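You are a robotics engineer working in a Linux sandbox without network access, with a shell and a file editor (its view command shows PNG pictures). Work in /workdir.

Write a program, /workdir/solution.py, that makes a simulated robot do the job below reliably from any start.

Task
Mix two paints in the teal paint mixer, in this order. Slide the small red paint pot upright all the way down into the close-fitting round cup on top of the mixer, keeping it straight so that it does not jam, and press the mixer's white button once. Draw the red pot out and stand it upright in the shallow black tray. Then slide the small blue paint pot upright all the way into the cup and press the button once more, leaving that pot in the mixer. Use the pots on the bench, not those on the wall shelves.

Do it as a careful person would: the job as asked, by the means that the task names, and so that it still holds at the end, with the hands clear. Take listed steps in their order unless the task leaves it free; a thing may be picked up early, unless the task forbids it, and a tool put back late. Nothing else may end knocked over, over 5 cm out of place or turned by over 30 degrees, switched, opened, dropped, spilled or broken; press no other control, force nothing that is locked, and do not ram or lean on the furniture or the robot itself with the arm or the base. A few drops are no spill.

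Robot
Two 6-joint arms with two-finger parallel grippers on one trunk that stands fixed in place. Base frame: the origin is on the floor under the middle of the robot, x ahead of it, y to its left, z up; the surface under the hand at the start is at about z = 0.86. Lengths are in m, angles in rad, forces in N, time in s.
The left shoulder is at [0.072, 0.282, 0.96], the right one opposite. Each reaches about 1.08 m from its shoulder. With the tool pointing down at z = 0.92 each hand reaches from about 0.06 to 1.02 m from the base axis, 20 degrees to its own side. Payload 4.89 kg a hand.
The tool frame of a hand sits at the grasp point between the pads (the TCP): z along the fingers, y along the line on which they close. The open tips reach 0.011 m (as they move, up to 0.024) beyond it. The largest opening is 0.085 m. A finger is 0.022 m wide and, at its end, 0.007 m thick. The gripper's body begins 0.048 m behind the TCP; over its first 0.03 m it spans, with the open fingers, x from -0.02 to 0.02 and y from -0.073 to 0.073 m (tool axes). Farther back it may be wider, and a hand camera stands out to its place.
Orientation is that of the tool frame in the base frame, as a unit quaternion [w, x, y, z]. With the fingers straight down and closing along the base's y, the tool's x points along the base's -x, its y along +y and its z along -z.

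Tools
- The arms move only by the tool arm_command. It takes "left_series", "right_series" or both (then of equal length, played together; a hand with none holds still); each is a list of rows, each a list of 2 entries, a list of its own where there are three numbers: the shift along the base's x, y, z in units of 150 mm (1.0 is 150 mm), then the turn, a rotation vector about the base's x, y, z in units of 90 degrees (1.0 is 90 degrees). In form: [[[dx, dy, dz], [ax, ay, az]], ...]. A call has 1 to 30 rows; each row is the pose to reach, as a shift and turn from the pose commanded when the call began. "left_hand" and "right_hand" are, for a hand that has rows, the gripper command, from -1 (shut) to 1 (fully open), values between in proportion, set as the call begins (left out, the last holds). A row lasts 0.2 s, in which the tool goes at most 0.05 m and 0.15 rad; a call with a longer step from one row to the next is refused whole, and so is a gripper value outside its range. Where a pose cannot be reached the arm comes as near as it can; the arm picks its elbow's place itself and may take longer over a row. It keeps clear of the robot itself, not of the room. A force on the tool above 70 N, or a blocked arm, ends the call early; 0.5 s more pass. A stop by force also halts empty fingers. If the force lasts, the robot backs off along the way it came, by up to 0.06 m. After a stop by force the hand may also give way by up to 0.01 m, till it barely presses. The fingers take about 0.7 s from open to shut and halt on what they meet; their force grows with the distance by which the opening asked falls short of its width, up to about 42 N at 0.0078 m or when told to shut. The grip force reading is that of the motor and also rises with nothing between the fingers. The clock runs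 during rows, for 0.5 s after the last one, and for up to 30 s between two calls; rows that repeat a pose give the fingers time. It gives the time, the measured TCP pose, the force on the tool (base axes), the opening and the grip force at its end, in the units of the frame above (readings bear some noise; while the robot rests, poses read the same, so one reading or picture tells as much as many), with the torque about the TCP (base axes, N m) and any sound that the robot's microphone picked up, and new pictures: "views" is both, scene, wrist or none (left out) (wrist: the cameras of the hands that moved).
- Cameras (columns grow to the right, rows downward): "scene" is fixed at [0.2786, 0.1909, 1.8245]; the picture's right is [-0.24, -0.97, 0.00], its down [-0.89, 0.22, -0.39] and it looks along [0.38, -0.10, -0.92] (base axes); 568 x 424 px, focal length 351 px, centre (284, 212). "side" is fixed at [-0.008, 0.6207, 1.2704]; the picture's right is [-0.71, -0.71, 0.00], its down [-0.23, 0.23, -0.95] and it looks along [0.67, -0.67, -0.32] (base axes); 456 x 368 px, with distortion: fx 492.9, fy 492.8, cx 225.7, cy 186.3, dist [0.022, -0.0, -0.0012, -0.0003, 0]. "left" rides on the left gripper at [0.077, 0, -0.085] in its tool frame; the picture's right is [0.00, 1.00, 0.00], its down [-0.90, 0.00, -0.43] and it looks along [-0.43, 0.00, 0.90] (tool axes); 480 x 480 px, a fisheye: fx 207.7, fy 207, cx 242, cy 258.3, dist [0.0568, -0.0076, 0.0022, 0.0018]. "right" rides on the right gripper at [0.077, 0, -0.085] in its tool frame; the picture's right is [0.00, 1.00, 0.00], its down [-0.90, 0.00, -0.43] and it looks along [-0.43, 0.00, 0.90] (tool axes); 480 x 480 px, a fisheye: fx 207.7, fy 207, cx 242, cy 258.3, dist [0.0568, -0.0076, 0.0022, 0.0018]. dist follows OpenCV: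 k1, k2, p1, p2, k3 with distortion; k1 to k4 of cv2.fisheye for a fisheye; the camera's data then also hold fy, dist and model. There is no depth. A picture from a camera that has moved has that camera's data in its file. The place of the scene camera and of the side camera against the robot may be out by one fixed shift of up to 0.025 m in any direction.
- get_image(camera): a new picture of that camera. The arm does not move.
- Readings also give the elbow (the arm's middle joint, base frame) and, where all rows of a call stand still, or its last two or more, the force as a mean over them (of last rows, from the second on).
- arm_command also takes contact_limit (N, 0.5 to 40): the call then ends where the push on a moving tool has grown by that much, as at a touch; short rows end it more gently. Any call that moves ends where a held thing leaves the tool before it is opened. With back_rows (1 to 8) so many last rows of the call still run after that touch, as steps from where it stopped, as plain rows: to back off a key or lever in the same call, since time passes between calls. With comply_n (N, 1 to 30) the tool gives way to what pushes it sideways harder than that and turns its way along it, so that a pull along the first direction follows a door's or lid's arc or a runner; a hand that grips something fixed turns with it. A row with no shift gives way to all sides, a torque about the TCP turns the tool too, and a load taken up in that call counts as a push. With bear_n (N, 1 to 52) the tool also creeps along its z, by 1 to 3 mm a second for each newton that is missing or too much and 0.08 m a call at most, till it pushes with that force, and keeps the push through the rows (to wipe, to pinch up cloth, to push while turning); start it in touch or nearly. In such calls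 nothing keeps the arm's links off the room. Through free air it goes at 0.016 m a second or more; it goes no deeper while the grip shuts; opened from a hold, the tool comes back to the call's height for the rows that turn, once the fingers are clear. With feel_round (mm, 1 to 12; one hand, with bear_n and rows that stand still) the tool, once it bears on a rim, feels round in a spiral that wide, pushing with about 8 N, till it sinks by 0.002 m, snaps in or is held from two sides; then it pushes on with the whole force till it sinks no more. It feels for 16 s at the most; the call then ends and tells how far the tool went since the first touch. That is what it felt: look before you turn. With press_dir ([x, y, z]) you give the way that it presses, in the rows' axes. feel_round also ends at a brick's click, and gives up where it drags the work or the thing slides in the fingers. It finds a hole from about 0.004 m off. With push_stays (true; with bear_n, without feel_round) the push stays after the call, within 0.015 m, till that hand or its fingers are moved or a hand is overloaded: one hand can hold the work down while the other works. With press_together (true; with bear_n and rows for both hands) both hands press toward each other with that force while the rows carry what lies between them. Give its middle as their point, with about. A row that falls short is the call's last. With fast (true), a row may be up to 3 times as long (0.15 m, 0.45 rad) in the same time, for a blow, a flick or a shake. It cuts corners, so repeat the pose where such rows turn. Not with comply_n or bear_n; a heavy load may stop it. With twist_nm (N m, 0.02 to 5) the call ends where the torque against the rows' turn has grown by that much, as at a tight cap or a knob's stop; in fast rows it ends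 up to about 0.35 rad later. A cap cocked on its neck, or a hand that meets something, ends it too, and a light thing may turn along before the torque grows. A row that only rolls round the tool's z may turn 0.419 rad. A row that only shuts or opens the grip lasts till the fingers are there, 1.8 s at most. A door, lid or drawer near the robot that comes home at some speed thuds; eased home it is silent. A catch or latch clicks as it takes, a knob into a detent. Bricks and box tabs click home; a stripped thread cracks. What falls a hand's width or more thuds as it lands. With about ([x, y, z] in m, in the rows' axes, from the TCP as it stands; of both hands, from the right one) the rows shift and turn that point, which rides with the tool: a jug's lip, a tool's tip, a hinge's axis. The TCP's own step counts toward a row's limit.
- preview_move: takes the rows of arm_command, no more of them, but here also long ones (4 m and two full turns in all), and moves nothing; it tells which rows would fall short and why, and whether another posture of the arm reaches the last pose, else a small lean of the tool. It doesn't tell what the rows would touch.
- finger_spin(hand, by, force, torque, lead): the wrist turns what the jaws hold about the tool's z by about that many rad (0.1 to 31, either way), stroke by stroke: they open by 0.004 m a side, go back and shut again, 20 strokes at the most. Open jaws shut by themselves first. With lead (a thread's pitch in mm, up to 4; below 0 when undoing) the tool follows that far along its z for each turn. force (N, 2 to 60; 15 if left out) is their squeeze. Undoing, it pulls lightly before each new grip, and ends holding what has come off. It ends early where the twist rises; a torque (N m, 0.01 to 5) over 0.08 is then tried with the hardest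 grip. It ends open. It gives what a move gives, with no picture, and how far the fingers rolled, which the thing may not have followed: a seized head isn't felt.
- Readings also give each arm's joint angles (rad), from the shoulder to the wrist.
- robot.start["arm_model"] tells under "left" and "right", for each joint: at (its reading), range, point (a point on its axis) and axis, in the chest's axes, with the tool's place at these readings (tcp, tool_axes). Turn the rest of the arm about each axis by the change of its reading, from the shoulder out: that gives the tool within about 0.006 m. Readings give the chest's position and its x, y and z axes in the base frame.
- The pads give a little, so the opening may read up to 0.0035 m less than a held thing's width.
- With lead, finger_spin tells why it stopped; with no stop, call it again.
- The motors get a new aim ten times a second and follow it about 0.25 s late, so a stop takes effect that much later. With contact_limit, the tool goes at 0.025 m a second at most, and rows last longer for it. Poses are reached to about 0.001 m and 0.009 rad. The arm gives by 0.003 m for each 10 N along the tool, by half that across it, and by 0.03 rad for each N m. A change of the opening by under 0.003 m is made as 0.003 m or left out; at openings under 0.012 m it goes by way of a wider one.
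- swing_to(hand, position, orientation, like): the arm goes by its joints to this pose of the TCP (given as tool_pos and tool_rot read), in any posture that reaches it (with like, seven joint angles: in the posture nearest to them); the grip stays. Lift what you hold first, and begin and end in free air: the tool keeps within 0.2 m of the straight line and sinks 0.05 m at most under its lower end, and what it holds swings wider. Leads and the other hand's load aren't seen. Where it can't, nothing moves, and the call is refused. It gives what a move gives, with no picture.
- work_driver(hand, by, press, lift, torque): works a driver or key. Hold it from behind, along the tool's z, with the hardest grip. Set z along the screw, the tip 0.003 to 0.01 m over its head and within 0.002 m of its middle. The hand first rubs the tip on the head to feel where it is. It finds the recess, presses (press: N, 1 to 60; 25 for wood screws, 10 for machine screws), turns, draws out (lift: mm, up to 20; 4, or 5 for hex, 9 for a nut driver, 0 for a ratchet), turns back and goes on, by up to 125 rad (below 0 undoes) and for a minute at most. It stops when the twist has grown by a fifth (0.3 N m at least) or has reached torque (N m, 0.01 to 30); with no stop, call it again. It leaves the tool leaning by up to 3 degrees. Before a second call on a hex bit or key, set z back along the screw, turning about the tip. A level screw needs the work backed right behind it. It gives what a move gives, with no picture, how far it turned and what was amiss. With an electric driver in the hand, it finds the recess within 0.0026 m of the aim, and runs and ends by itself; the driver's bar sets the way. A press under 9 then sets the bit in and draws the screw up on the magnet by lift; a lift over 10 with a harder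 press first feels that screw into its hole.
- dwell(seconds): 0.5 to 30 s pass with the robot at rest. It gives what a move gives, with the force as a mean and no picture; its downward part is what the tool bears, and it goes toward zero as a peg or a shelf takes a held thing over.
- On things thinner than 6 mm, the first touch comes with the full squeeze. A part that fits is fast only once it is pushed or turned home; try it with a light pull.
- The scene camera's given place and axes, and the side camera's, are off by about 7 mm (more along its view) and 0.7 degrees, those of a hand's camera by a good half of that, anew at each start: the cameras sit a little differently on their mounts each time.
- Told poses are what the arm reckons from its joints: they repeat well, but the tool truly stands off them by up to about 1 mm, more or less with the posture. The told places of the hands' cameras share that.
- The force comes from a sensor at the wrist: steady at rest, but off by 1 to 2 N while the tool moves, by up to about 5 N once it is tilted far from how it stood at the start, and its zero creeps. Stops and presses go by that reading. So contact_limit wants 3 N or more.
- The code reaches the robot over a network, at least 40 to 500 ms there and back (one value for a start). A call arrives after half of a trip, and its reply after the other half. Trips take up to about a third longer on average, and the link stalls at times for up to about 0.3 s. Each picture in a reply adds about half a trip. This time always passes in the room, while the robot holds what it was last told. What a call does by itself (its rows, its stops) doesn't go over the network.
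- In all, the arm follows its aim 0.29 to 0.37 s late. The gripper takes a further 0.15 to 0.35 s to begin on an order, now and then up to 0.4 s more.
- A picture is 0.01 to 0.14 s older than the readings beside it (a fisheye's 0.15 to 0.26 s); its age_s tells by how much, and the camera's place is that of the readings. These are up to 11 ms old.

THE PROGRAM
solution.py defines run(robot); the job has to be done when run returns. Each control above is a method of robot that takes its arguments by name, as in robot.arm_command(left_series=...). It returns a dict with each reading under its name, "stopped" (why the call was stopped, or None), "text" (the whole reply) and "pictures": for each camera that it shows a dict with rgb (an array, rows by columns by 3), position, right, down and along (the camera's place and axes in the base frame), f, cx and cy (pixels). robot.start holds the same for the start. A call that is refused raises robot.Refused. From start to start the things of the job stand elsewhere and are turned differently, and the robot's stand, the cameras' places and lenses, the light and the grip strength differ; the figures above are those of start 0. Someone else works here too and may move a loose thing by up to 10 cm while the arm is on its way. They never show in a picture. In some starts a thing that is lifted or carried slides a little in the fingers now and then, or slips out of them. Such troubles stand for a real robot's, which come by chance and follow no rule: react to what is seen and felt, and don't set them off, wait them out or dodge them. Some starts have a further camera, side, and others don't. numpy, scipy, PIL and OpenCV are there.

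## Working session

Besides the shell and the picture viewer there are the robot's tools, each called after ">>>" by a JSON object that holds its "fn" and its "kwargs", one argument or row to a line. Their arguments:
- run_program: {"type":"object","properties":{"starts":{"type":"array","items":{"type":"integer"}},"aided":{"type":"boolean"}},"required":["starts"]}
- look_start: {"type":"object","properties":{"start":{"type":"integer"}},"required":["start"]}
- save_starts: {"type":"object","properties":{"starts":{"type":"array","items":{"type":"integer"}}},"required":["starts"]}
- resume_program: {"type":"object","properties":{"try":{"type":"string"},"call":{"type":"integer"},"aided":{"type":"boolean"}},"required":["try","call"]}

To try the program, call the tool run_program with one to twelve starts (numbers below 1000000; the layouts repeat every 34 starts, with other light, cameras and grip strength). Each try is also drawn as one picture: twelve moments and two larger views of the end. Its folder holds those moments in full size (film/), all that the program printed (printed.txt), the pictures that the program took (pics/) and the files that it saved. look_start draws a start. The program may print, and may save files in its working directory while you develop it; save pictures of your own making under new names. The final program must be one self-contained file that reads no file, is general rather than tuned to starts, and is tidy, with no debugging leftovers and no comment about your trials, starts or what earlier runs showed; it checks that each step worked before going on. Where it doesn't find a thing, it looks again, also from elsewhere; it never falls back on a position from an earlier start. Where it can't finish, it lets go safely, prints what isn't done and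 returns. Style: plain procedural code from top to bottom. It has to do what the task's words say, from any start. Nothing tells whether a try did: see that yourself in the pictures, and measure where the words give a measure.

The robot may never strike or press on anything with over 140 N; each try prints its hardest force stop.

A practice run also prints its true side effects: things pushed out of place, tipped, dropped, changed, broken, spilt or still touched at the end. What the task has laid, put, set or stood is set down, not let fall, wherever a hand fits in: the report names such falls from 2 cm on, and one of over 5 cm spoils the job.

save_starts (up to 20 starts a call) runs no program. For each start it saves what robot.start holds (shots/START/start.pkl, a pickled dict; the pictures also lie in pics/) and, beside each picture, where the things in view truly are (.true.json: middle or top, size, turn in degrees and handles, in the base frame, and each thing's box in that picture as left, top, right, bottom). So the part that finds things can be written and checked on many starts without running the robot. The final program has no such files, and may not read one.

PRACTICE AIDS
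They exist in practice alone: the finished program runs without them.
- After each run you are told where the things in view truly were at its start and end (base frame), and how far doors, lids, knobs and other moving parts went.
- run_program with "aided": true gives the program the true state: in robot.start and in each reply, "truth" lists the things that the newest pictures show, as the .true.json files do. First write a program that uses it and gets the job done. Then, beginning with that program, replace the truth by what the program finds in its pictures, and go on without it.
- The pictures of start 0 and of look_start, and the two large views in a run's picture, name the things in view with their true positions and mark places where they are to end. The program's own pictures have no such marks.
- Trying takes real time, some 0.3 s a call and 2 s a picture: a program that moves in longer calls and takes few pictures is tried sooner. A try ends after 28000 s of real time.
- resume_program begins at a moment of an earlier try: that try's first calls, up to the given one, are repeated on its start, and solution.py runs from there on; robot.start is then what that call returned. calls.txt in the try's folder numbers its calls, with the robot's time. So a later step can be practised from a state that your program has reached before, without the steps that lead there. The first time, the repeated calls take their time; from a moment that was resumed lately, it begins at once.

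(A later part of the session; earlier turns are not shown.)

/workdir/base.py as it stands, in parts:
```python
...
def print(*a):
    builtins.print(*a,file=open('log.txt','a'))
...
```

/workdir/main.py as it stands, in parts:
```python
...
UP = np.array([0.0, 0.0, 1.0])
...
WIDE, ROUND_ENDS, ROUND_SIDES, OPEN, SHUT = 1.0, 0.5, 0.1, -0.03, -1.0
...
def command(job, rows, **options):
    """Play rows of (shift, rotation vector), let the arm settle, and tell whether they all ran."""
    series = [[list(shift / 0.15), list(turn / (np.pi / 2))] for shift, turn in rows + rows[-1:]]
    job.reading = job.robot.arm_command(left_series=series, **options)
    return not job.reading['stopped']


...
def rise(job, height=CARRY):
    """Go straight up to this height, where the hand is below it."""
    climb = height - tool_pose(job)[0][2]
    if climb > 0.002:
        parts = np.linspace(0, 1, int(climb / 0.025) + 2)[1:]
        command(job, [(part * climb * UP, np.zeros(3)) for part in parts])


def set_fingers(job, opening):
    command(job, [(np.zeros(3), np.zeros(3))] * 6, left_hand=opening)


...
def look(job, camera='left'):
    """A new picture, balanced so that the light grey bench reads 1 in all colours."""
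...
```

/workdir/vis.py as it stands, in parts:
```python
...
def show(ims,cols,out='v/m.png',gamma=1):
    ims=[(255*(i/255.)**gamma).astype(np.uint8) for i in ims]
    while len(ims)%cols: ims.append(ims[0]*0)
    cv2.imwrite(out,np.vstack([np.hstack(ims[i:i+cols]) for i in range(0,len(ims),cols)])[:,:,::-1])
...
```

View /workdir/v/m.png

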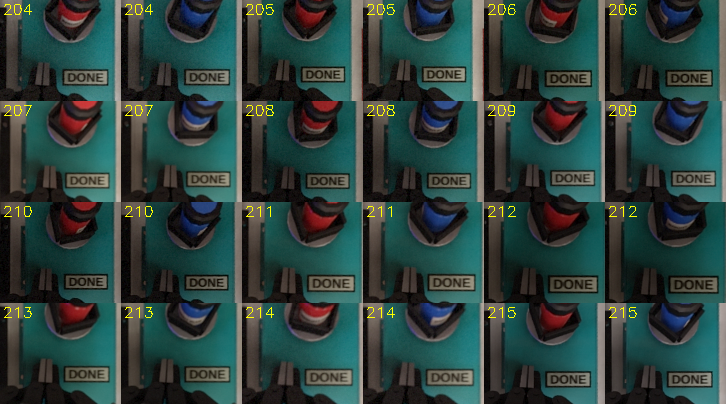

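View /workdir/runs/025_start205/film.png

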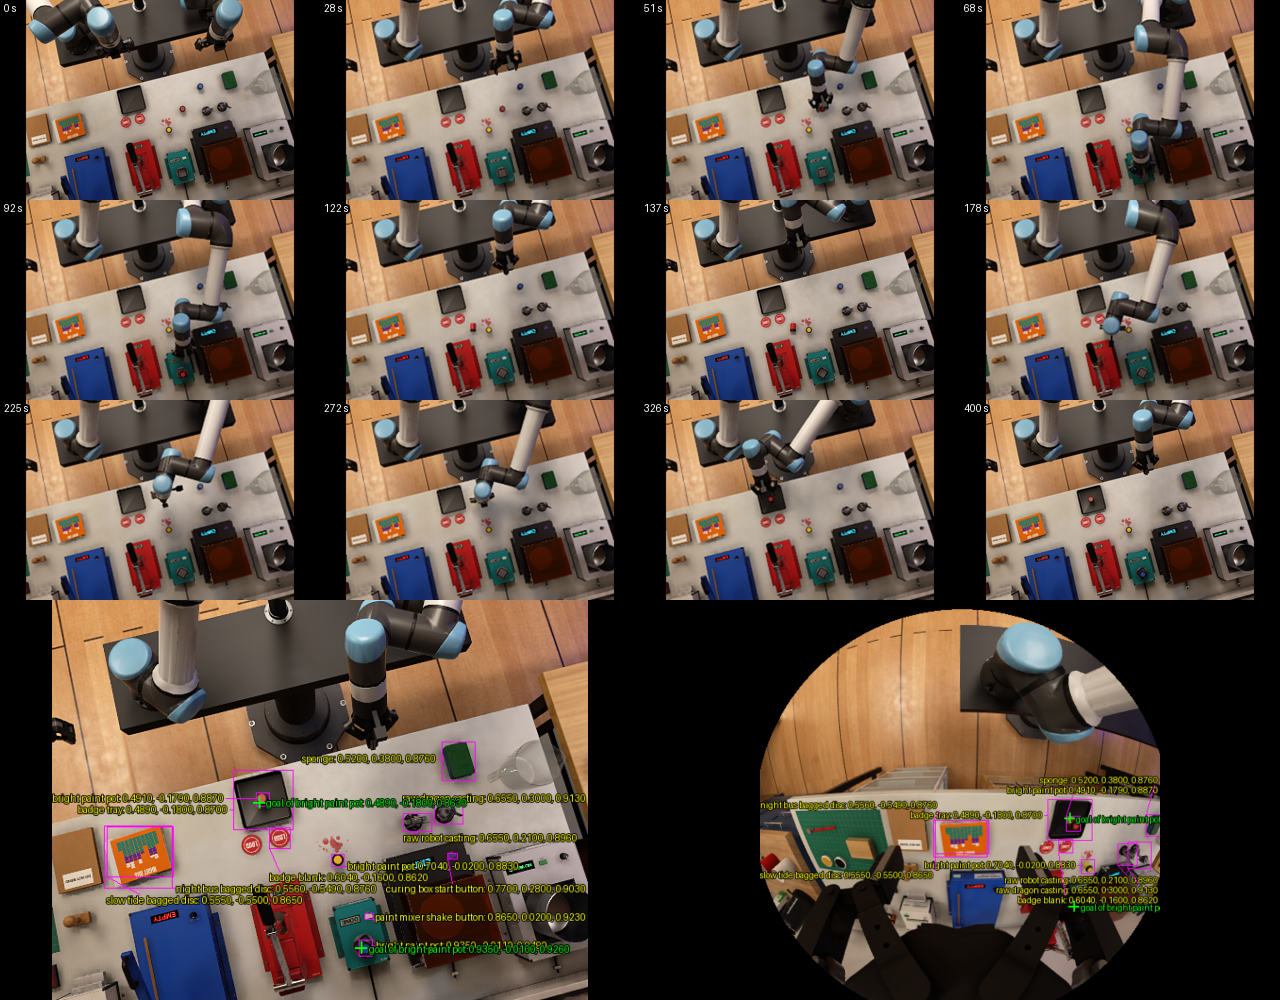

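View /workdir/runs/025_start211/film.png

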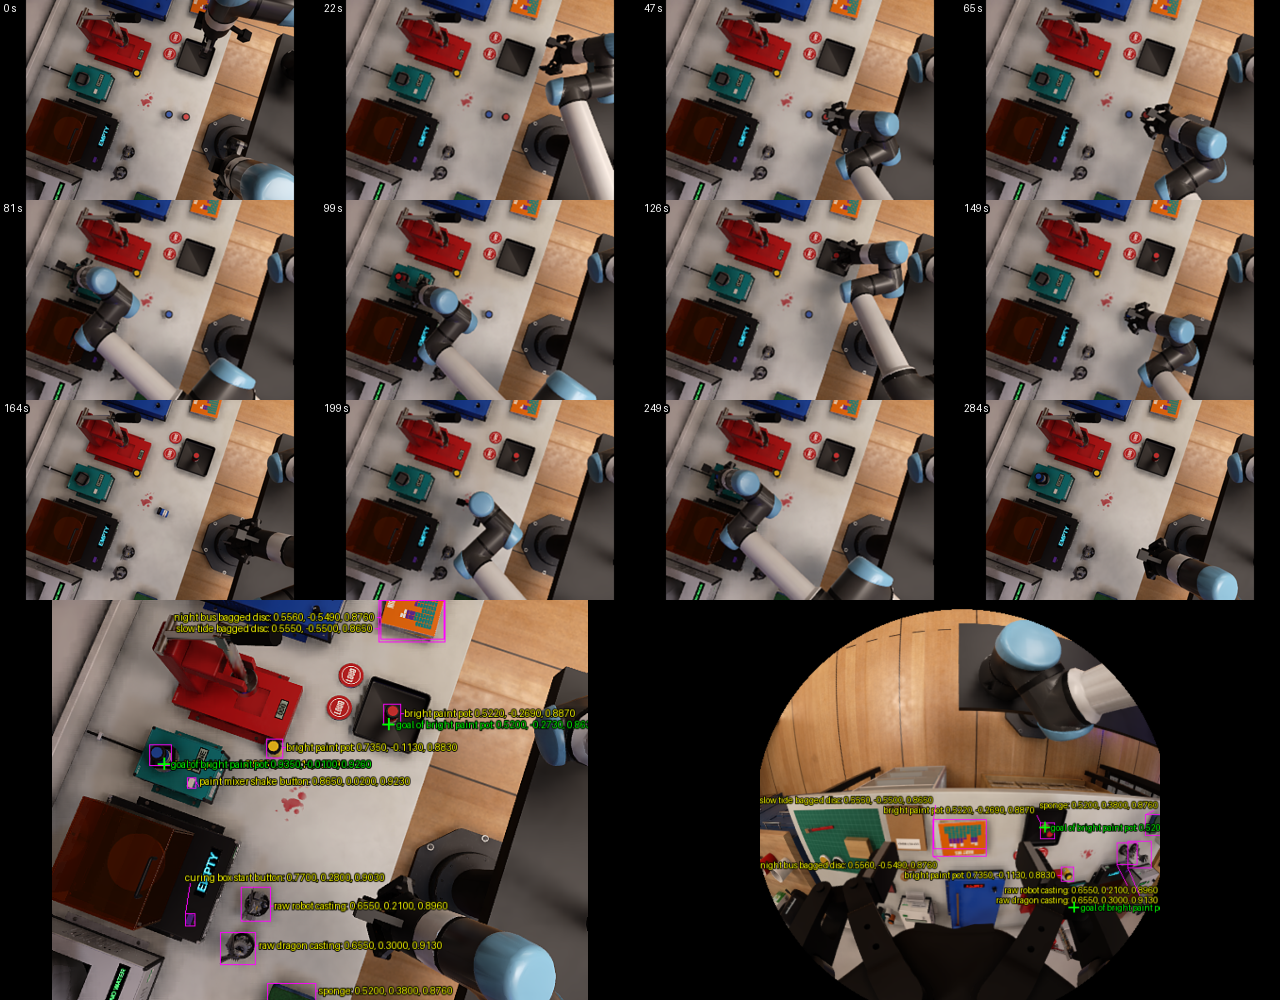

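View /workdir/runs/025_start213/film.png

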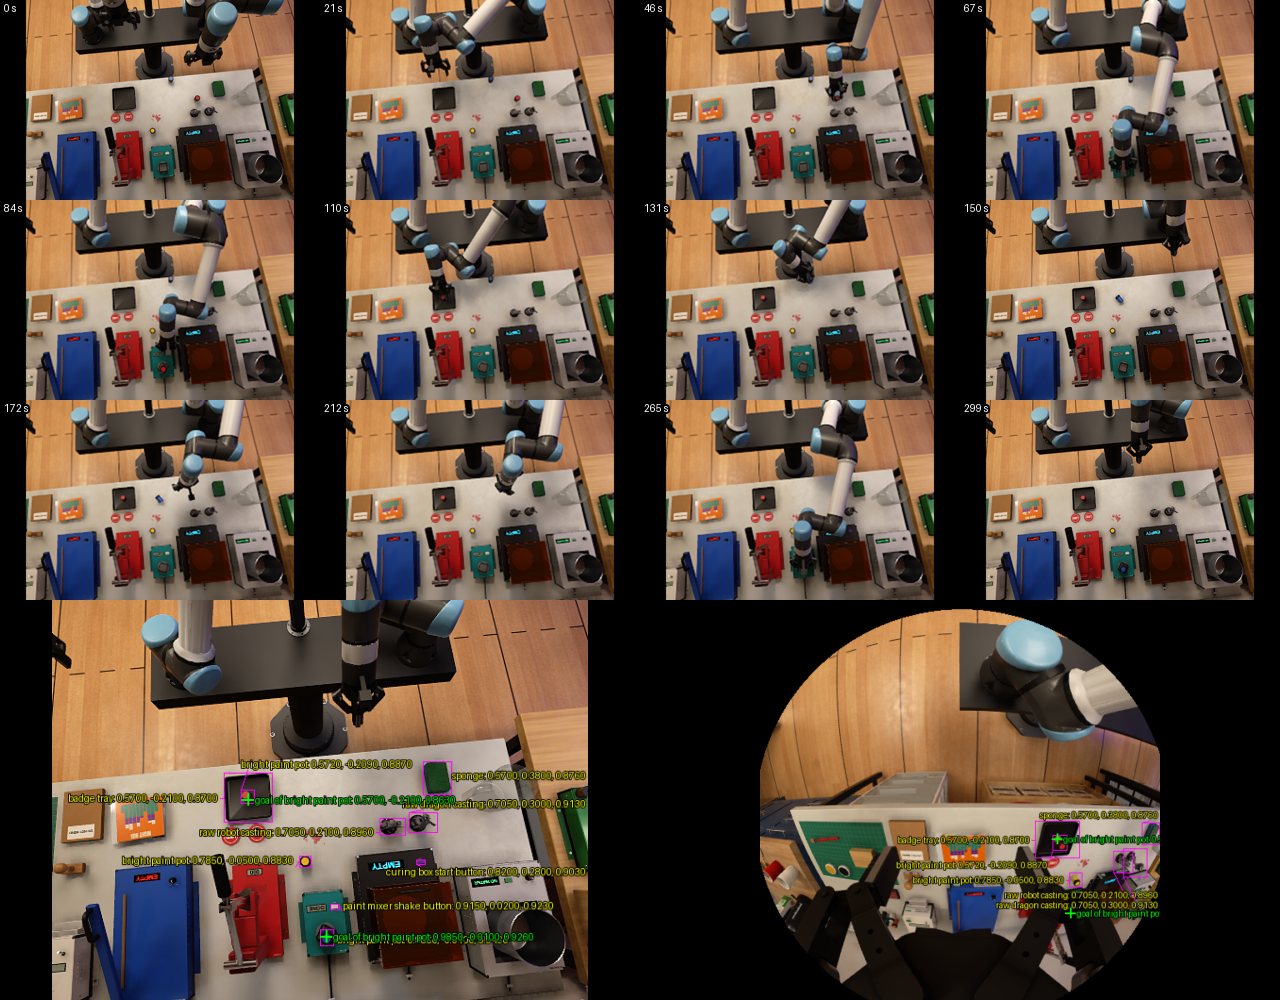

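View /workdir/runs/025_start214/film.png

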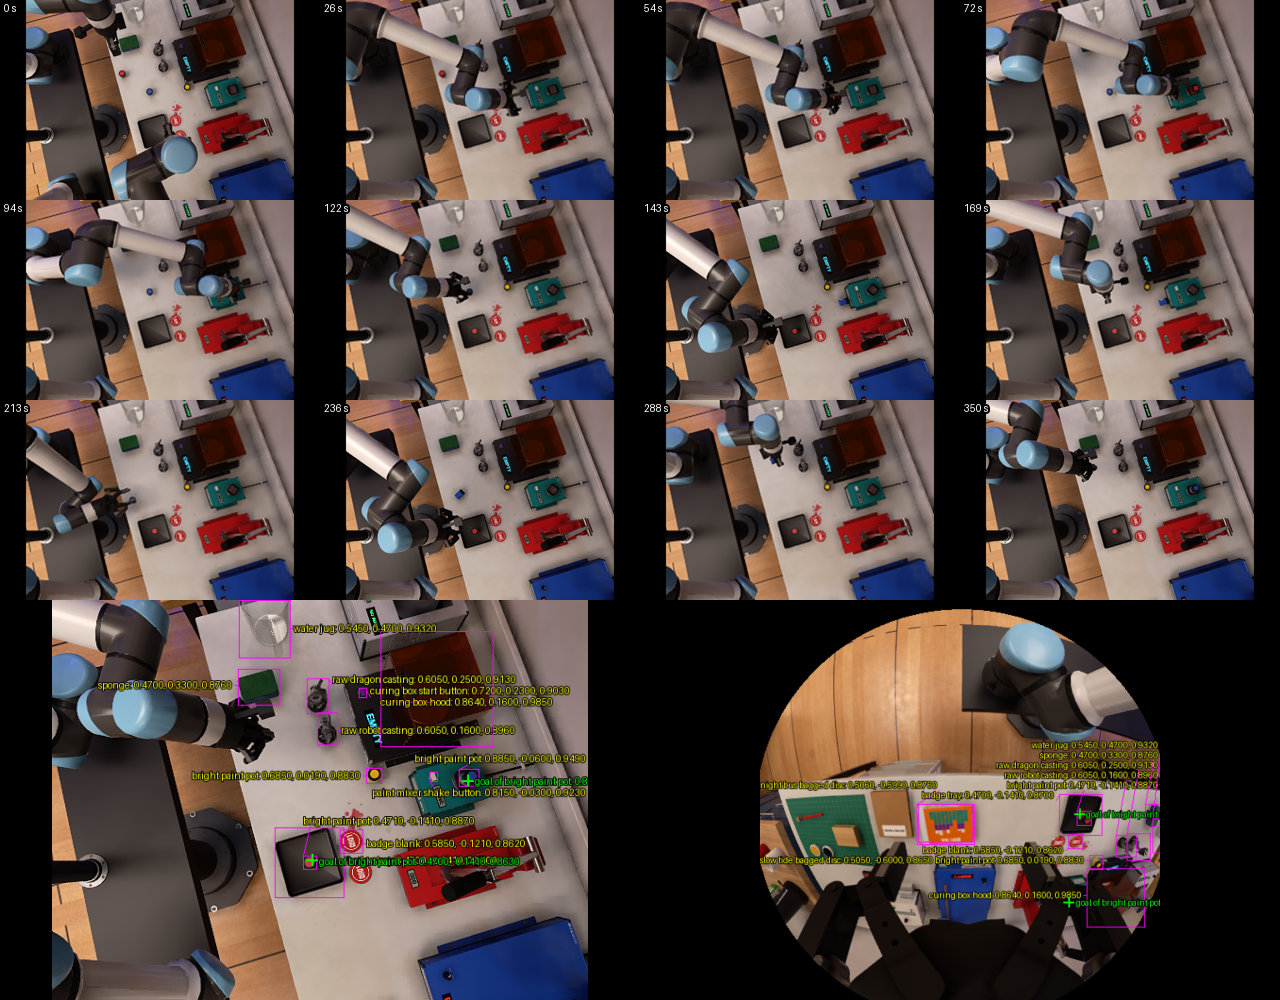

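```bash
cd /workdir && cat vis.py; cat > seq.py <<'E'
import sys,glob,cv2,numpy as np,json
from vis import show
r='runs/'+sys.argv[1]; t0,t1=map(float,sys.argv[2:4])
calls=[l.split() for l in open(r+'/calls.txt') if l.split() and l.split()[0].isdigit()]
gi=[c for c in calls if c[3]=='get_image']
fs=[f for f in sorted(glob.glob(r+'/pics/*.png')) if '/000_' not in f]
ims=[]
for c,f in zip(gi,fs):
    if t0<=float(c[1])<=t1:
        im=cv2.imread(f)[...,::-1]
        im=cv2.resize(im[60:400,70:410] if 'left' in f else im,(300,300)).copy()
        cv2.putText(im,'#%s %ss'%(c[0],c[1]),(2,16),0,0.55,(255,255,0),1); ims.append(im)
print(len(ims))
show(ims,min(4,len(ims)),gamma=.7)
E
mv seq.py sq.py; python sq.py 025_start211 138 168; cp v/m.png v/a.png; python sq.py 025_start213 118 150; cp v/m.png v/b.png
```

```text
import numpy as np, cv2, pickle
def project(pic,P):
    D=np.asarray(P,float)-pic['position']
    x,y,z=D@pic['right'],D@pic['down'],D@pic['along']
    k=pic.get('dist'); 
    if pic.get('model')=='fisheye':
        r=np.hypot(x,y)+1e-12; t=np.arctan2(r,z); t2=t*t
        s=t*(1+t2*(k[0]+t2*(k[1]+t2*(k[2]+t2*k[3]))))/r
        u,v=x*s,y*s
    else:
        u,v=x/z,y/z
        if k is not None:
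            r2=u*u+v*v; g=1+r2*(k[0]+r2*(k[1]+r2*k[4]))
            u,v=u*g+2*k[2]*u*v+k[3]*(r2+2*u*u), v*g+k[2]*(r2+2*v*v)+2*k[3]*u*v
    return np.stack([pic['cx']-0.5+pic['f']*u,pic['cy']-0.5+pic.get('fy',pic['f'])*v],-1)
def ortho(pic,c,z,half,res):
    n=int(round(half/res)); a=np.arange(-n,n+1)*res
    X,Y=np.meshgrid(c[0]-a,c[1]-a,indexing='ij')
    uv=project(pic,np.stack([X,Y,np.full_like(X,z)],-1)).astype(np.float32)
    return cv2.remap(pic['rgb'],uv[...,0],uv[...,1],cv2.INTER_CUBIC)
def show(ims,cols,out='v/m.png',gamma=1):
    ims=[(255*(i/255.)**gamma).astype(np.uint8) for i in ims]
    while len(ims)%cols: ims.append(ims[0]*0)
    cv2.imwrite(out,np.vstack([np.hstack(ims[i:i+cols]) for i in range(0,len(ims),cols)])[:,:,::-1])
def grid(im,res,step=0.01):
    im=im.copy(); n=im.shape[0]//2; k=int(round(step/res))
    for i in range(n%k,im.shape[0],k):
        for j in range(n%k,im.shape[0],k): cv2.circle(im,(j,i),1,(255,255,0),-1)
    cv2.drawMarker(im,(n,n),(0,255,0),0,10); return im
11
9
```

View /workdir/v/a.png

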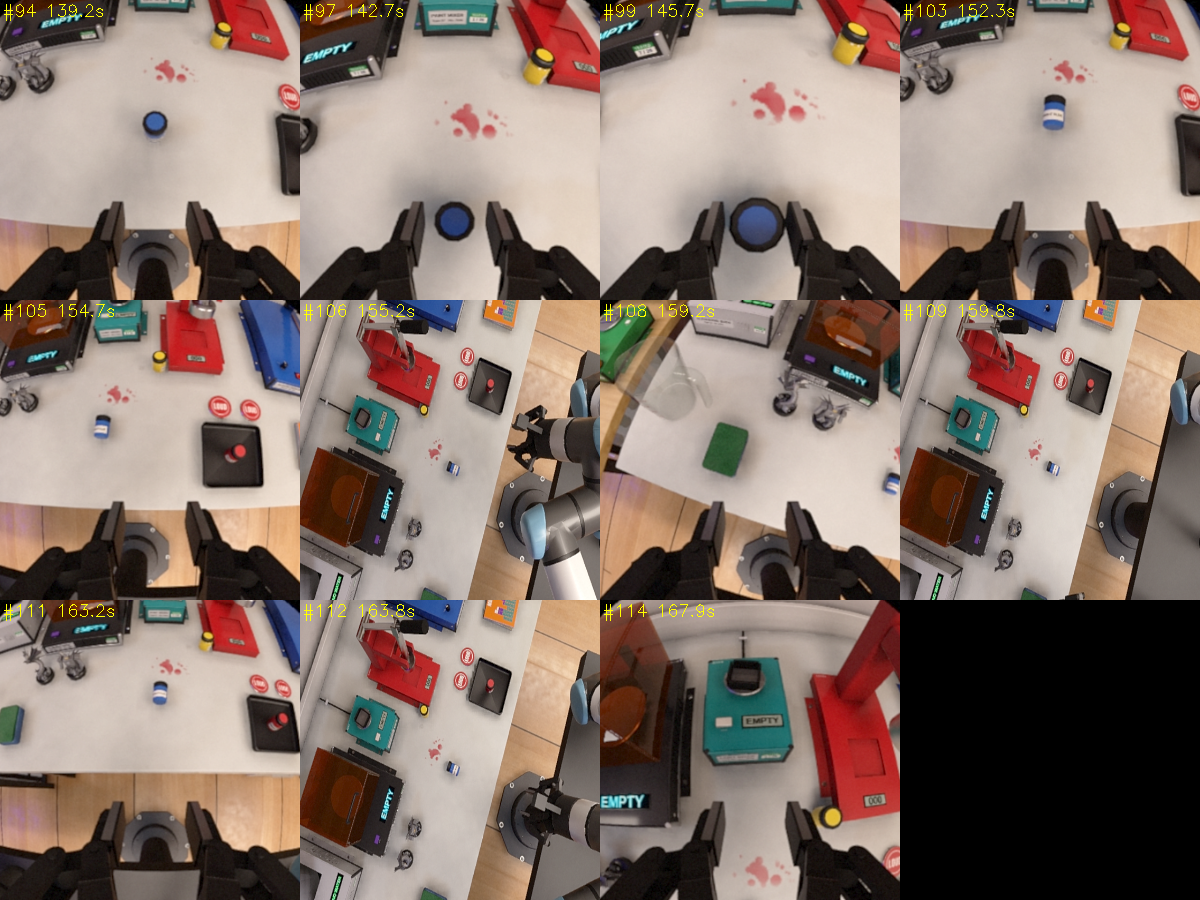

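View /workdir/v/b.png

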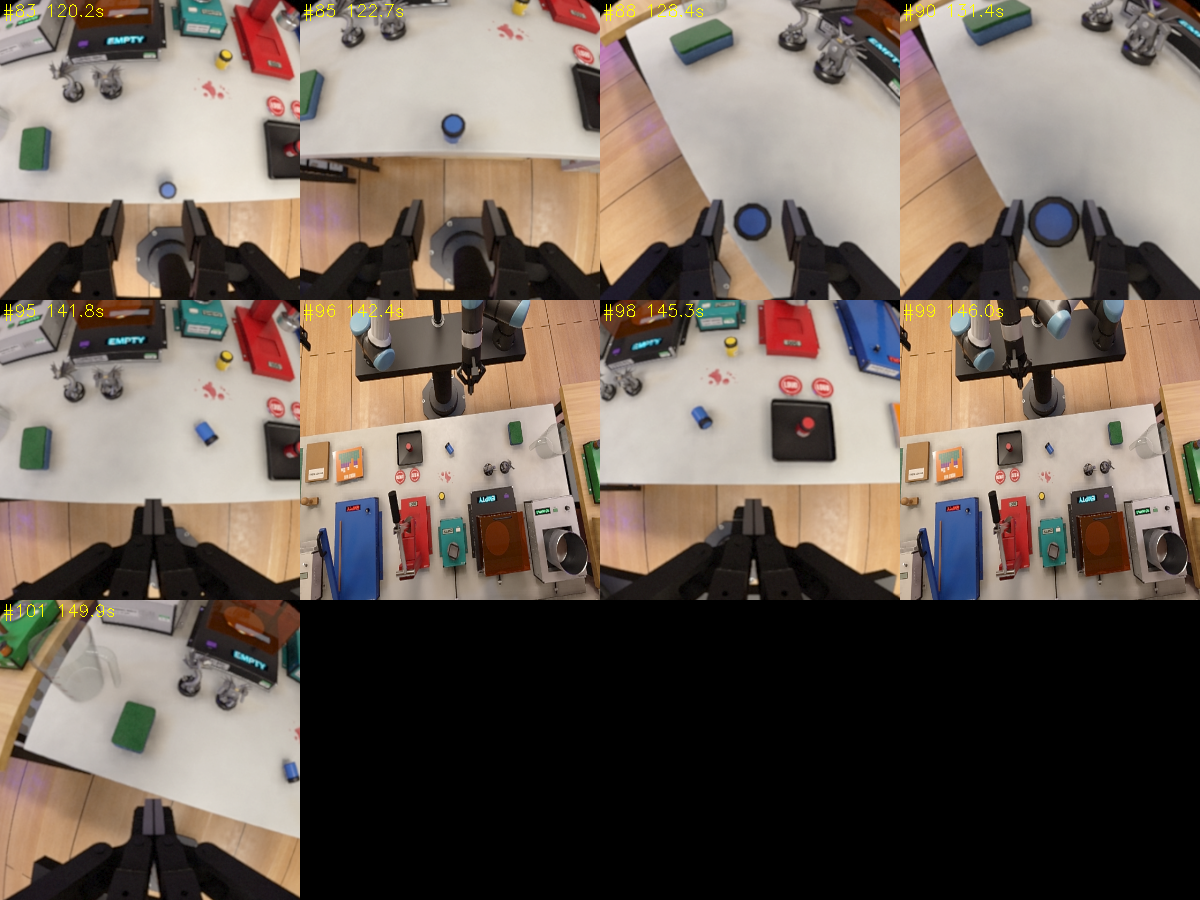

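```bash
cd /workdir && grep -n -A28 "^def grasp" main_v2.py; grep -n -A3 "^def grip_point" main_v2.py; grep -n "OPEN\b.*=\|^CARRY\|SHUT =" main_v2.py; grep -n -A12 "^def rise" main_v2.py;  grep -n -A4 "^def set_fingers" main_v2.py; ls runs | awk -F_ '{print $1}' | uniq -c | tr '\n' ' '; python sq.py 025_start211 40 82; cp v/m.png v/a.png; python sq.py 025_start214 118 290; cp v/m.png v/b.png
```

```text
397:def grasp(job, colour, lid, heading):
398-    """Come down round an upright pot, looking again at each stage, and lift it.
399-
400-    Returns where the lid was last seen, or None where it was lost from sight.
401-    """
402-    height = lid[2]
403-    for clearance in (0.04, 0):
404-        gentle = {} if clearance else {'contact_limit': 5}
405-        arrived = move(job, grip_point(lid, heading) + clearance * UP, heading, left_hand=OPEN, **gentle)
406-        seen = find_lid(look(job), colour, lid, 0.12)
407-        if seen is None or not arrived or np.linalg.norm((seen - lid)[:2]) > (0.012 if clearance else 0.005):
408-            rise(job)
409-            return seen
410-        lid = at_height(seen, height)
411-    set_fingers(job, SHUT)
412-    if not holding(job):
413-        set_fingers(job, OPEN)
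414-    rise(job)
415-    return lid
416-
417-
418-def clearest_heading(job, picture, lid, tried):
419-    """The heading at which the fingers and the hand have the most free bench round this pot."""
420-    image, points = plan_view(picture, lid, BENCH + 0.035, 0.1, 0.002)
421-    offsets = (points - lid) * [1, 1, 0]
422-    clutter = (image.min(2) < 0.4) & in_view(picture, points) & (np.linalg.norm(offsets, axis=2) > 0.024)
423-    easy, costs = easy_heading(lid, job.pitch), {}
424-    for heading in np.arange(leading_heading(lid, job.pitch, 15), easy + 60, 5):
425-        wrist = lid - HAND * tool_axes(job.pitch, heading)[:, 2]
366:def grip_point(lid, heading):
367-    return lid - 0.007 * ahead(heading) - 0.002 * UP
368-
369-
26:CARRY = BENCH + 0.16
27:WIDE, OPEN, SHUT = 1.0, -0.03, -1.0
106:def rise(job, height=CARRY):
107-    """Go straight up to this height, where the hand is below it."""
108-    climb = height - tool_pose(job)[0][2]
109-    if climb > 0.002:
110-        parts = np.linspace(0, 1, int(climb / 0.025) + 2)[1:]
111-        command(job, [(part * climb * UP, np.zeros(3)) for part in parts])
112-
113-
114-def set_fingers(job, opening):
115-    command(job, [(np.zeros(3), np.zeros(3))] * 6, left_hand=opening)
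116-
117-
118-def holding(job):
114:def set_fingers(job, opening):
115-    command(job, [(np.zeros(3), np.zeros(3))] * 6, left_hand=opening)
116-
117-
118-def holding(job):
      1 003       1 004       6 005       6 006       1 007       2 008      12 009      10 010       6 011       9 012       6 013       6 014       4 015       1 016       4 017       8 018       1 019       1 020       1 021       1 022       8 023       6 024      12 025 12
36
```

View /workdir/v/a.png

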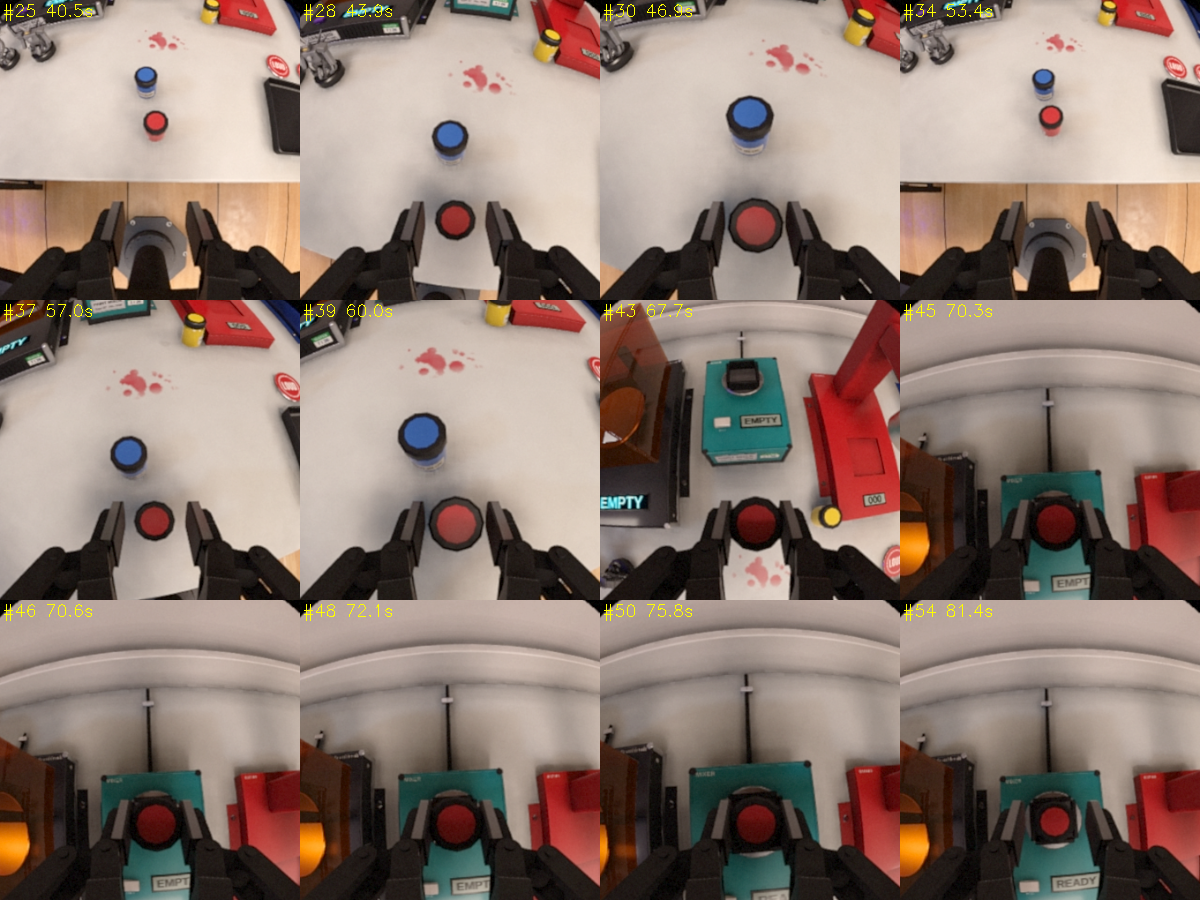

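```bash
cd /workdir && python sq.py 025_start214 165 245; sed -n '118,165p' runs/025_start214/calls.txt | tr '\n' ';'; ls runs/025_start214/film
```

```text
10
118 164.3 s arm_command;119 164.4 s get_image;120 167.2 s arm_command;121 168.9 s arm_command;122 181.3 s arm_command;123 186.8 s arm_command;124 189.3 s arm_command;125 191.0 s arm_command;126 192.9 s arm_command;127 195.7 s arm_command;128 197.4 s arm_command;129 202.2 s arm_command;130 203.5 s arm_command;131 208.6 s arm_command;132 211.1 s arm_command;133 213.0 s arm_command;134 216.4 s arm_command;135 216.5 s get_image;136 217.0 s get_image;137 219.5 s arm_command;138 219.6 s get_image;139 222.1 s arm_command;140 223.4 s arm_command;141 223.5 s get_image;142 226.2 s arm_command;143 226.3 s get_image;144 228.9 s arm_command;145 230.8 s arm_command;146 233.1 s arm_command;147 233.2 s get_image;148 235.7 s arm_command;149 235.8 s get_image;150 236.3 s get_image;151 240.0 s arm_command;152 240.1 s get_image;153 243.0 s arm_command;154 243.1 s get_image;155 245.0 s arm_command;156 245.1 s get_image;157 245.6 s get_image;158 249.1 s arm_command;159 249.2 s get_image;160 249.4 s get_image;161 252.6 s arm_command;162 252.7 s get_image;163 254.8 s arm_command;164 254.9 s get_image;165 256.4 s get_image;00_0s.png
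01_26s.png
02_54s.png
03_72s.png
04_94s.png
05_122s.png
06_143s.png
07_169s.png
08_213s.png
09_236s.png
10_288s.png
11_350s.png
```

View /workdir/v/m.png

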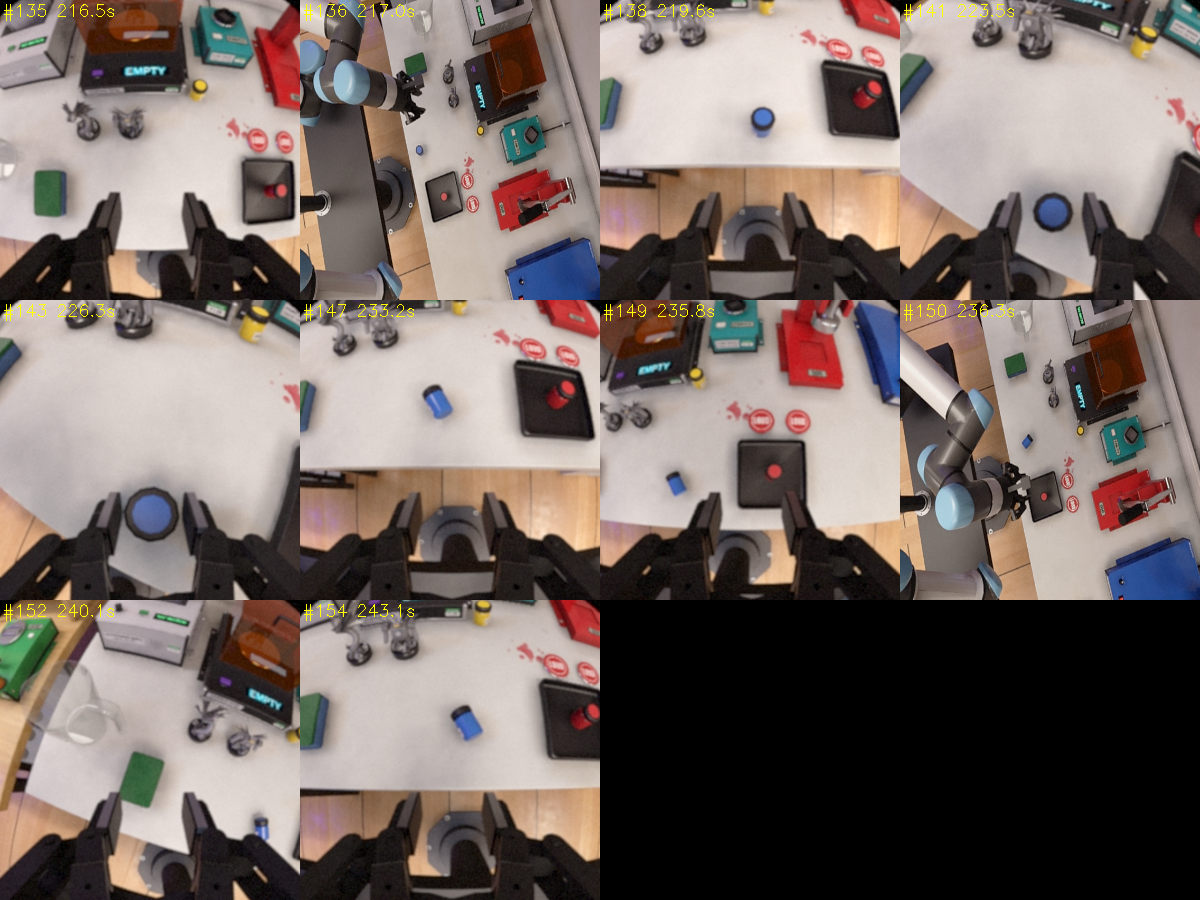

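```bash
cd /workdir && cat > probe.py <<'E'

DEEPER = 0.0
def run(robot):
    job = SimpleNamespace(robot=robot, reading=robot.start, camera_shift=np.zeros(3), pitch=38)
    def say(tag):
        r = job.reading
        print(tag, r['time_s'], np.round(r['left_tool_pos'], 4), 'gap', r['left_finger_gap'], 'grip', r['left_grip_force'], 'F', r['left_contact_force'], r['stopped'], [l for l in r['text'].splitlines() if 'sound' in l or 'hear' in l])
    set_fingers(job, OPEN) if 'left_tool_pos' not in job.reading else None
    say('start')
    if DEEPER:
        command(job, [(-DEEPER * UP, np.zeros(3))]); say('deeper')
    set_fingers(job, SHUT); say('shut')
    look(job)
    rise(job); say('risen')
    look(job)
    job.reading = robot.dwell(seconds=1.0); say('dwell')
E
cat main.py probe.py > solution.py; sed -n '28,34p' runs/025_start211/calls.txt
```

```text
28 43.9 s get_image
29 46.7 s arm_command
30 46.9 s get_image
31 49.7 s arm_command
32 51.4 s arm_command
33 53.2 s arm_command
34 53.4 s get_image
```

>>> {"fn": "resume_program", "kwargs": {
  "try": "025_start211",
  "call": 29
}}

```text
start 211: the program ran to its end; ended at 54 s after 5 calls; force stops 0; side effects: none; picture: runs/026_start211/film.png
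truly, at the start (base frame, m): bright paint pot middle [0.478, -0.008, 0.883], turned 165.0 degrees; paint mixer cup top [0.935, -0.01, 0.926], turned -90.0 degrees; paint mixer shake button middle [0.865, 0.02, 0.923], slid to -0.0 (shut 0.0, open 0.002); badge tray inside top [0.52, -0.273, 0.863], turned 0.0 degrees; bright paint pot middle [0.548, 0.006, 0.883], turned -111.0 degrees; badge press lever middle [0.798, -0.2, 1.191], turned to -0.0 degrees (shut 0.0, open 35.0); badge tray middle [0.52, -0.273, 0.87], turned 0.0 degrees; badge press ram middle [0.82, -0.2, 1.043], slid to -0.0 (shut 0.0, open 0.087); badge blank middle [0.635, -0.253, 0.862], turned -90.0 degrees; badge blank middle [0.635, -0.333, 0.862], turned -90.0 degrees; bright paint pot middle [0.735, -0.113, 0.883], turned 0.0 degrees; sleeve sealer dwell knob middle [0.75, -0.425, 0.919], turned to 0.0 degrees (shut 0.0, open 60.0); night bus bagged disc middle [0.556, -0.549, 0.876], turned -86.0 degrees; slow tide bagged disc middle [0.555, -0.55, 0.865], turned -90.0 degrees
truly, at the end (base frame, m): bright paint pot middle [0.494, -0.005, 0.883], turned 172.0 degrees; paint mixer cup top [0.935, -0.01, 0.926], turned -90.0 degrees; paint mixer shake button middle [0.865, 0.02, 0.923], slid to -0.0 (shut 0.0, open 0.002); badge tray inside top [0.52, -0.273, 0.863], turned 0.0 degrees; bright paint pot middle [0.548, 0.006, 0.883], turned -111.0 degrees; badge tray middle [0.52, -0.273, 0.87], turned 0.0 degrees; bright paint pot middle [0.735, -0.113, 0.883], turned 0.0 degrees; raw robot casting middle [0.655, 0.21, 0.896], turned -90.0 degrees; badge blank middle [0.635, -0.253, 0.862], turned -90.0 degrees; raw dragon casting middle [0.655, 0.3, 0.913], turned -90.0 degrees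; badge blank middle [0.635, -0.333, 0.862], turned -90.0 degrees; badge press ram middle [0.82, -0.2, 1.043], slid to -0.0 (shut 0.0, open 0.087); badge press lever middle [0.798, -0.2, 1.191], turned to -0.0 degrees (shut 0.0, open 35.0); sponge middle [0.52, 0.38, 0.876]; curing box start button middle [0.77, 0.28, 0.903], slid to -0.0 (shut 0.0, open 0.002); night bus bagged disc middle [0.556, -0.549, 0.876], turned -86.0 degrees
truly, parts that move: paint mixer shake button slides from 0 (shut) to 2 (open) mm: -0 at the start, -0 to -0 on the way, -0 at the end; badge press lever turns from 0 (shut) to 35 (open) degrees: -0 at the start, -0 to -0 on the way, -0 at the end; badge press ram slides from 0 (shut) to 87 (open) mm: -0 at the start, -0 to -0 on the way, -0 at the end; sleeve sealer dwell knob turns from 0 (shut) to 60 (open) degrees: 0 at the start, 0 to 0 on the way, 0 at the end; curing box start button slides from 0 (shut) to 2 (open) mm: -0 at the start, -0 to -0 on the way, -0 at the end; paint mixer spinning cup turns from 0 (shut) to 360 (open) degrees: 0 at the start, 0 to 0 on the way, 0 at the end; curing box hood turns from 0 (shut) to 85 (open) degrees: -0 at the start, -0 to -0 on the way, -0 at the end
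start 46.7 [ 0.4726 -0.0091  0.9047] gap 0.0412 grip 0.0 F [-1.1, 0.0, -0.4] None []
shut 49.4 [ 0.4725 -0.0091  0.9047] gap 0.0325 grip 31.8 F [-0.9, -0.3, -0.2] None []
risen 51.5 [ 0.4724 -0.0088  1.0191] gap 0.0 grip 17.0 F [-1.2, -0.6, -1.1] stopped in row 6 (left hand): the held thing left the tool; the commanded pose is now the measured one []
dwell 53.6 [ 0.4724 -0.0088  1.0192] gap 0.0 grip 16.9 F [-1.2, -0.7, -0.9] None []
```

```bash
cd /workdir && sed -i 's/^DEEPER = 0.0/DEEPER = 0.011/' probe.py && cat main.py probe.py > solution.py
```

```text
(no output)
```

>>> {"fn": "resume_program", "kwargs": {
  "try": "025_start211",
  "call": 29
}}

```text
start 211: the program ran to its end; ended at 55 s after 6 calls; force stops 0; side effects: paint is still touched; picture: runs/027_start211/film.png
truly, at the start (base frame, m): bright paint pot middle [0.478, -0.008, 0.883], turned 165.0 degrees; paint mixer cup top [0.935, -0.01, 0.926], turned -90.0 degrees; paint mixer shake button middle [0.865, 0.02, 0.923], slid to -0.0 (shut 0.0, open 0.002); badge tray inside top [0.52, -0.273, 0.863], turned 0.0 degrees; bright paint pot middle [0.548, 0.006, 0.883], turned -111.0 degrees; badge press lever middle [0.798, -0.2, 1.191], turned to -0.0 degrees (shut 0.0, open 35.0); badge tray middle [0.52, -0.273, 0.87], turned 0.0 degrees; badge press ram middle [0.82, -0.2, 1.043], slid to -0.0 (shut 0.0, open 0.087); badge blank middle [0.635, -0.253, 0.862], turned -90.0 degrees; badge blank middle [0.635, -0.333, 0.862], turned -90.0 degrees; bright paint pot middle [0.735, -0.113, 0.883], turned 0.0 degrees; sleeve sealer dwell knob middle [0.75, -0.425, 0.919], turned to 0.0 degrees (shut 0.0, open 60.0); night bus bagged disc middle [0.556, -0.549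, 0.876], turned -86.0 degrees; slow tide bagged disc middle [0.555, -0.55, 0.865], turned -90.0 degrees
truly, at the end (base frame, m): bright paint pot middle [0.478, -0.008, 1.009], turned 165.0 degrees; paint mixer cup top [0.935, -0.01, 0.926], turned -90.0 degrees; paint mixer shake button middle [0.865, 0.02, 0.923], slid to -0.0 (shut 0.0, open 0.002); badge tray inside top [0.52, -0.273, 0.863], turned 0.0 degrees; bright paint pot middle [0.548, 0.006, 0.883], turned -111.0 degrees; badge tray middle [0.52, -0.273, 0.87], turned 0.0 degrees; bright paint pot middle [0.735, -0.113, 0.883], turned 0.0 degrees; raw robot casting middle [0.655, 0.21, 0.896], turned -90.0 degrees; badge blank middle [0.635, -0.253, 0.862], turned -90.0 degrees; raw dragon casting middle [0.655, 0.3, 0.913], turned -90.0 degrees; badge blank middle [0.635, -0.333, 0.862], turned -90.0 degrees; badge press ram middle [0.82, -0.2, 1.043], slid to -0.0 (shut 0.0, open 0.087); badge press lever middle [0.798, -0.2, 1.191], turned to -0.0 degrees (shut 0.0, open 35.0); sponge middle [0.52, 0.38, 0.876]; curing box start button middle [0.77, 0.28, 0.903], slid to -0.0 (shut 0.0, open 0.002); night bus bagged disc middle [0.556, -0.549, 0.876], turned -86.0 degrees
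truly, parts that move: paint mixer shake button slides from 0 (shut) to 2 (open) mm: -0 at the start, -0 to -0 on the way, -0 at the end; badge press lever turns from 0 (shut) to 35 (open) degrees: -0 at the start, -0 to -0 on the way, -0 at the end; badge press ram slides from 0 (shut) to 87 (open) mm: -0 at the start, -0 to -0 on the way, -0 at the end; sleeve sealer dwell knob turns from 0 (shut) to 60 (open) degrees: 0 at the start, 0 to 0 on the way, 0 at the end; curing box start button slides from 0 (shut) to 2 (open) mm: -0 at the start, -0 to -0 on the way, -0 at the end
start 46.7 [ 0.4726 -0.0091  0.9047] gap 0.0412 grip 0.0 F [-1.1, 0.0, -0.4] None []
deeper 48.0 [ 0.4722 -0.0092  0.8934] gap 0.0412 grip 0.0 F [-1.0, -0.2, 0.1] None []
shut 50.6 [ 0.4722 -0.0092  0.8936] gap 0.0325 grip 31.8 F [-1.0, -0.2, 0.5] None []
risen 53.2 [ 0.4721 -0.0088  1.0199] gap 0.0325 grip 32.0 F [-1.0, -0.9, -0.2] None []
dwell 55.2 [ 0.4721 -0.0088  1.0198] gap 0.0325 grip 32.0 F [-0.8, -1.1, -0.5] None []
```

```bash
cd /workdir && sed -i 's/^DEEPER = 0.011/DEEPER = 0.00001/' probe.py && cat main.py probe.py > solution.py
```

```text
(no output)
```

>>> {"fn": "resume_program", "kwargs": {
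  "try": "025_start211",
  "call": 29
}}

```text
start 211: the program ran to its end; ended at 55 s after 6 calls; force stops 0; side effects: paint is still touched; picture: runs/028_start211/film.png
truly, at the start (base frame, m): bright paint pot middle [0.478, -0.008, 0.883], turned 165.0 degrees; paint mixer cup top [0.935, -0.01, 0.926], turned -90.0 degrees; paint mixer shake button middle [0.865, 0.02, 0.923], slid to -0.0 (shut 0.0, open 0.002); badge tray inside top [0.52, -0.273, 0.863], turned 0.0 degrees; bright paint pot middle [0.548, 0.006, 0.883], turned -111.0 degrees; badge press lever middle [0.798, -0.2, 1.191], turned to -0.0 degrees (shut 0.0, open 35.0); badge tray middle [0.52, -0.273, 0.87], turned 0.0 degrees; badge press ram middle [0.82, -0.2, 1.043], slid to -0.0 (shut 0.0, open 0.087); badge blank middle [0.635, -0.253, 0.862], turned -90.0 degrees; badge blank middle [0.635, -0.333, 0.862], turned -90.0 degrees; bright paint pot middle [0.735, -0.113, 0.883], turned 0.0 degrees; sleeve sealer dwell knob middle [0.75, -0.425, 0.919], turned to 0.0 degrees (shut 0.0, open 60.0); night bus bagged disc middle [0.556, -0.549, 0.876], turned -86.0 degrees; slow tide bagged disc middle [0.555, -0.55, 0.865], turned -90.0 degrees
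truly, at the end (base frame, m): bright paint pot middle [0.478, -0.008, 0.998], turned 165.0 degrees; paint mixer cup top [0.935, -0.01, 0.926], turned -90.0 degrees; paint mixer shake button middle [0.865, 0.02, 0.923], slid to -0.0 (shut 0.0, open 0.002); badge tray inside top [0.52, -0.273, 0.863], turned 0.0 degrees; bright paint pot middle [0.548, 0.006, 0.883], turned -111.0 degrees; badge tray middle [0.52, -0.273, 0.87], turned 0.0 degrees; bright paint pot middle [0.735, -0.113, 0.883], turned 0.0 degrees; raw robot casting middle [0.655, 0.21, 0.896], turned -90.0 degrees; badge blank middle [0.635, -0.253, 0.862], turned -90.0 degrees; raw dragon casting middle [0.655, 0.3, 0.913], turned -90.0 degrees; badge blank middle [0.635, -0.333, 0.862], turned -90.0 degrees; badge press ram middle [0.82, -0.2, 1.043], slid to -0.0 (shut 0.0, open 0.087); badge press lever middle [0.798, -0.2, 1.191], turned to -0.0 degrees (shut 0.0, open 35.0); sponge middle [0.52, 0.38, 0.876]; curing box start button middle [0.77, 0.28, 0.903], slid to -0.0 (shut 0.0, open 0.002); night bus bagged disc middle [0.556, -0.549, 0.876], turned -86.0 degrees
truly, parts that move: paint mixer shake button slides from 0 (shut) to 2 (open) mm: -0 at the start, -0 to -0 on the way, -0 at the end; badge press lever turns from 0 (shut) to 35 (open) degrees: -0 at the start, -0 to -0 on the way, -0 at the end; badge press ram slides from 0 (shut) to 87 (open) mm: -0 at the start, -0 to -0 on the way, -0 at the end; sleeve sealer dwell knob turns from 0 (shut) to 60 (open) degrees: 0 at the start, 0 to 0 on the way, 0 at the end; curing box start button slides from 0 (shut) to 2 (open) mm: -0 at the start, -0 to -0 on the way, -0 at the end
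start 46.7 [ 0.4726 -0.0091  0.9047] gap 0.0412 grip 0.0 F [-1.1, 0.0, -0.4] None []
deeper 48.0 [ 0.4726 -0.0091  0.9046] gap 0.0412 grip 0.0 F [-1.0, -0.1, -0.1] None []
shut 50.6 [ 0.4726 -0.0091  0.9047] gap 0.0325 grip 31.8 F [-1.2, -0.1, -0.1] None []
risen 53.0 [ 0.4721 -0.0089  1.0196] gap 0.0325 grip 32.0 F [-0.9, -1.1, -1.1] None []
dwell 55.0 [ 0.4722 -0.0089  1.0196] gap 0.0325 grip 32.0 F [-1.1, -1.0, -0.9] None []
```

```bash
cd /workdir && cp main.py solution.py && cmp solution.py runs/025_start204/solution.py && echo same
```

```text
same
```

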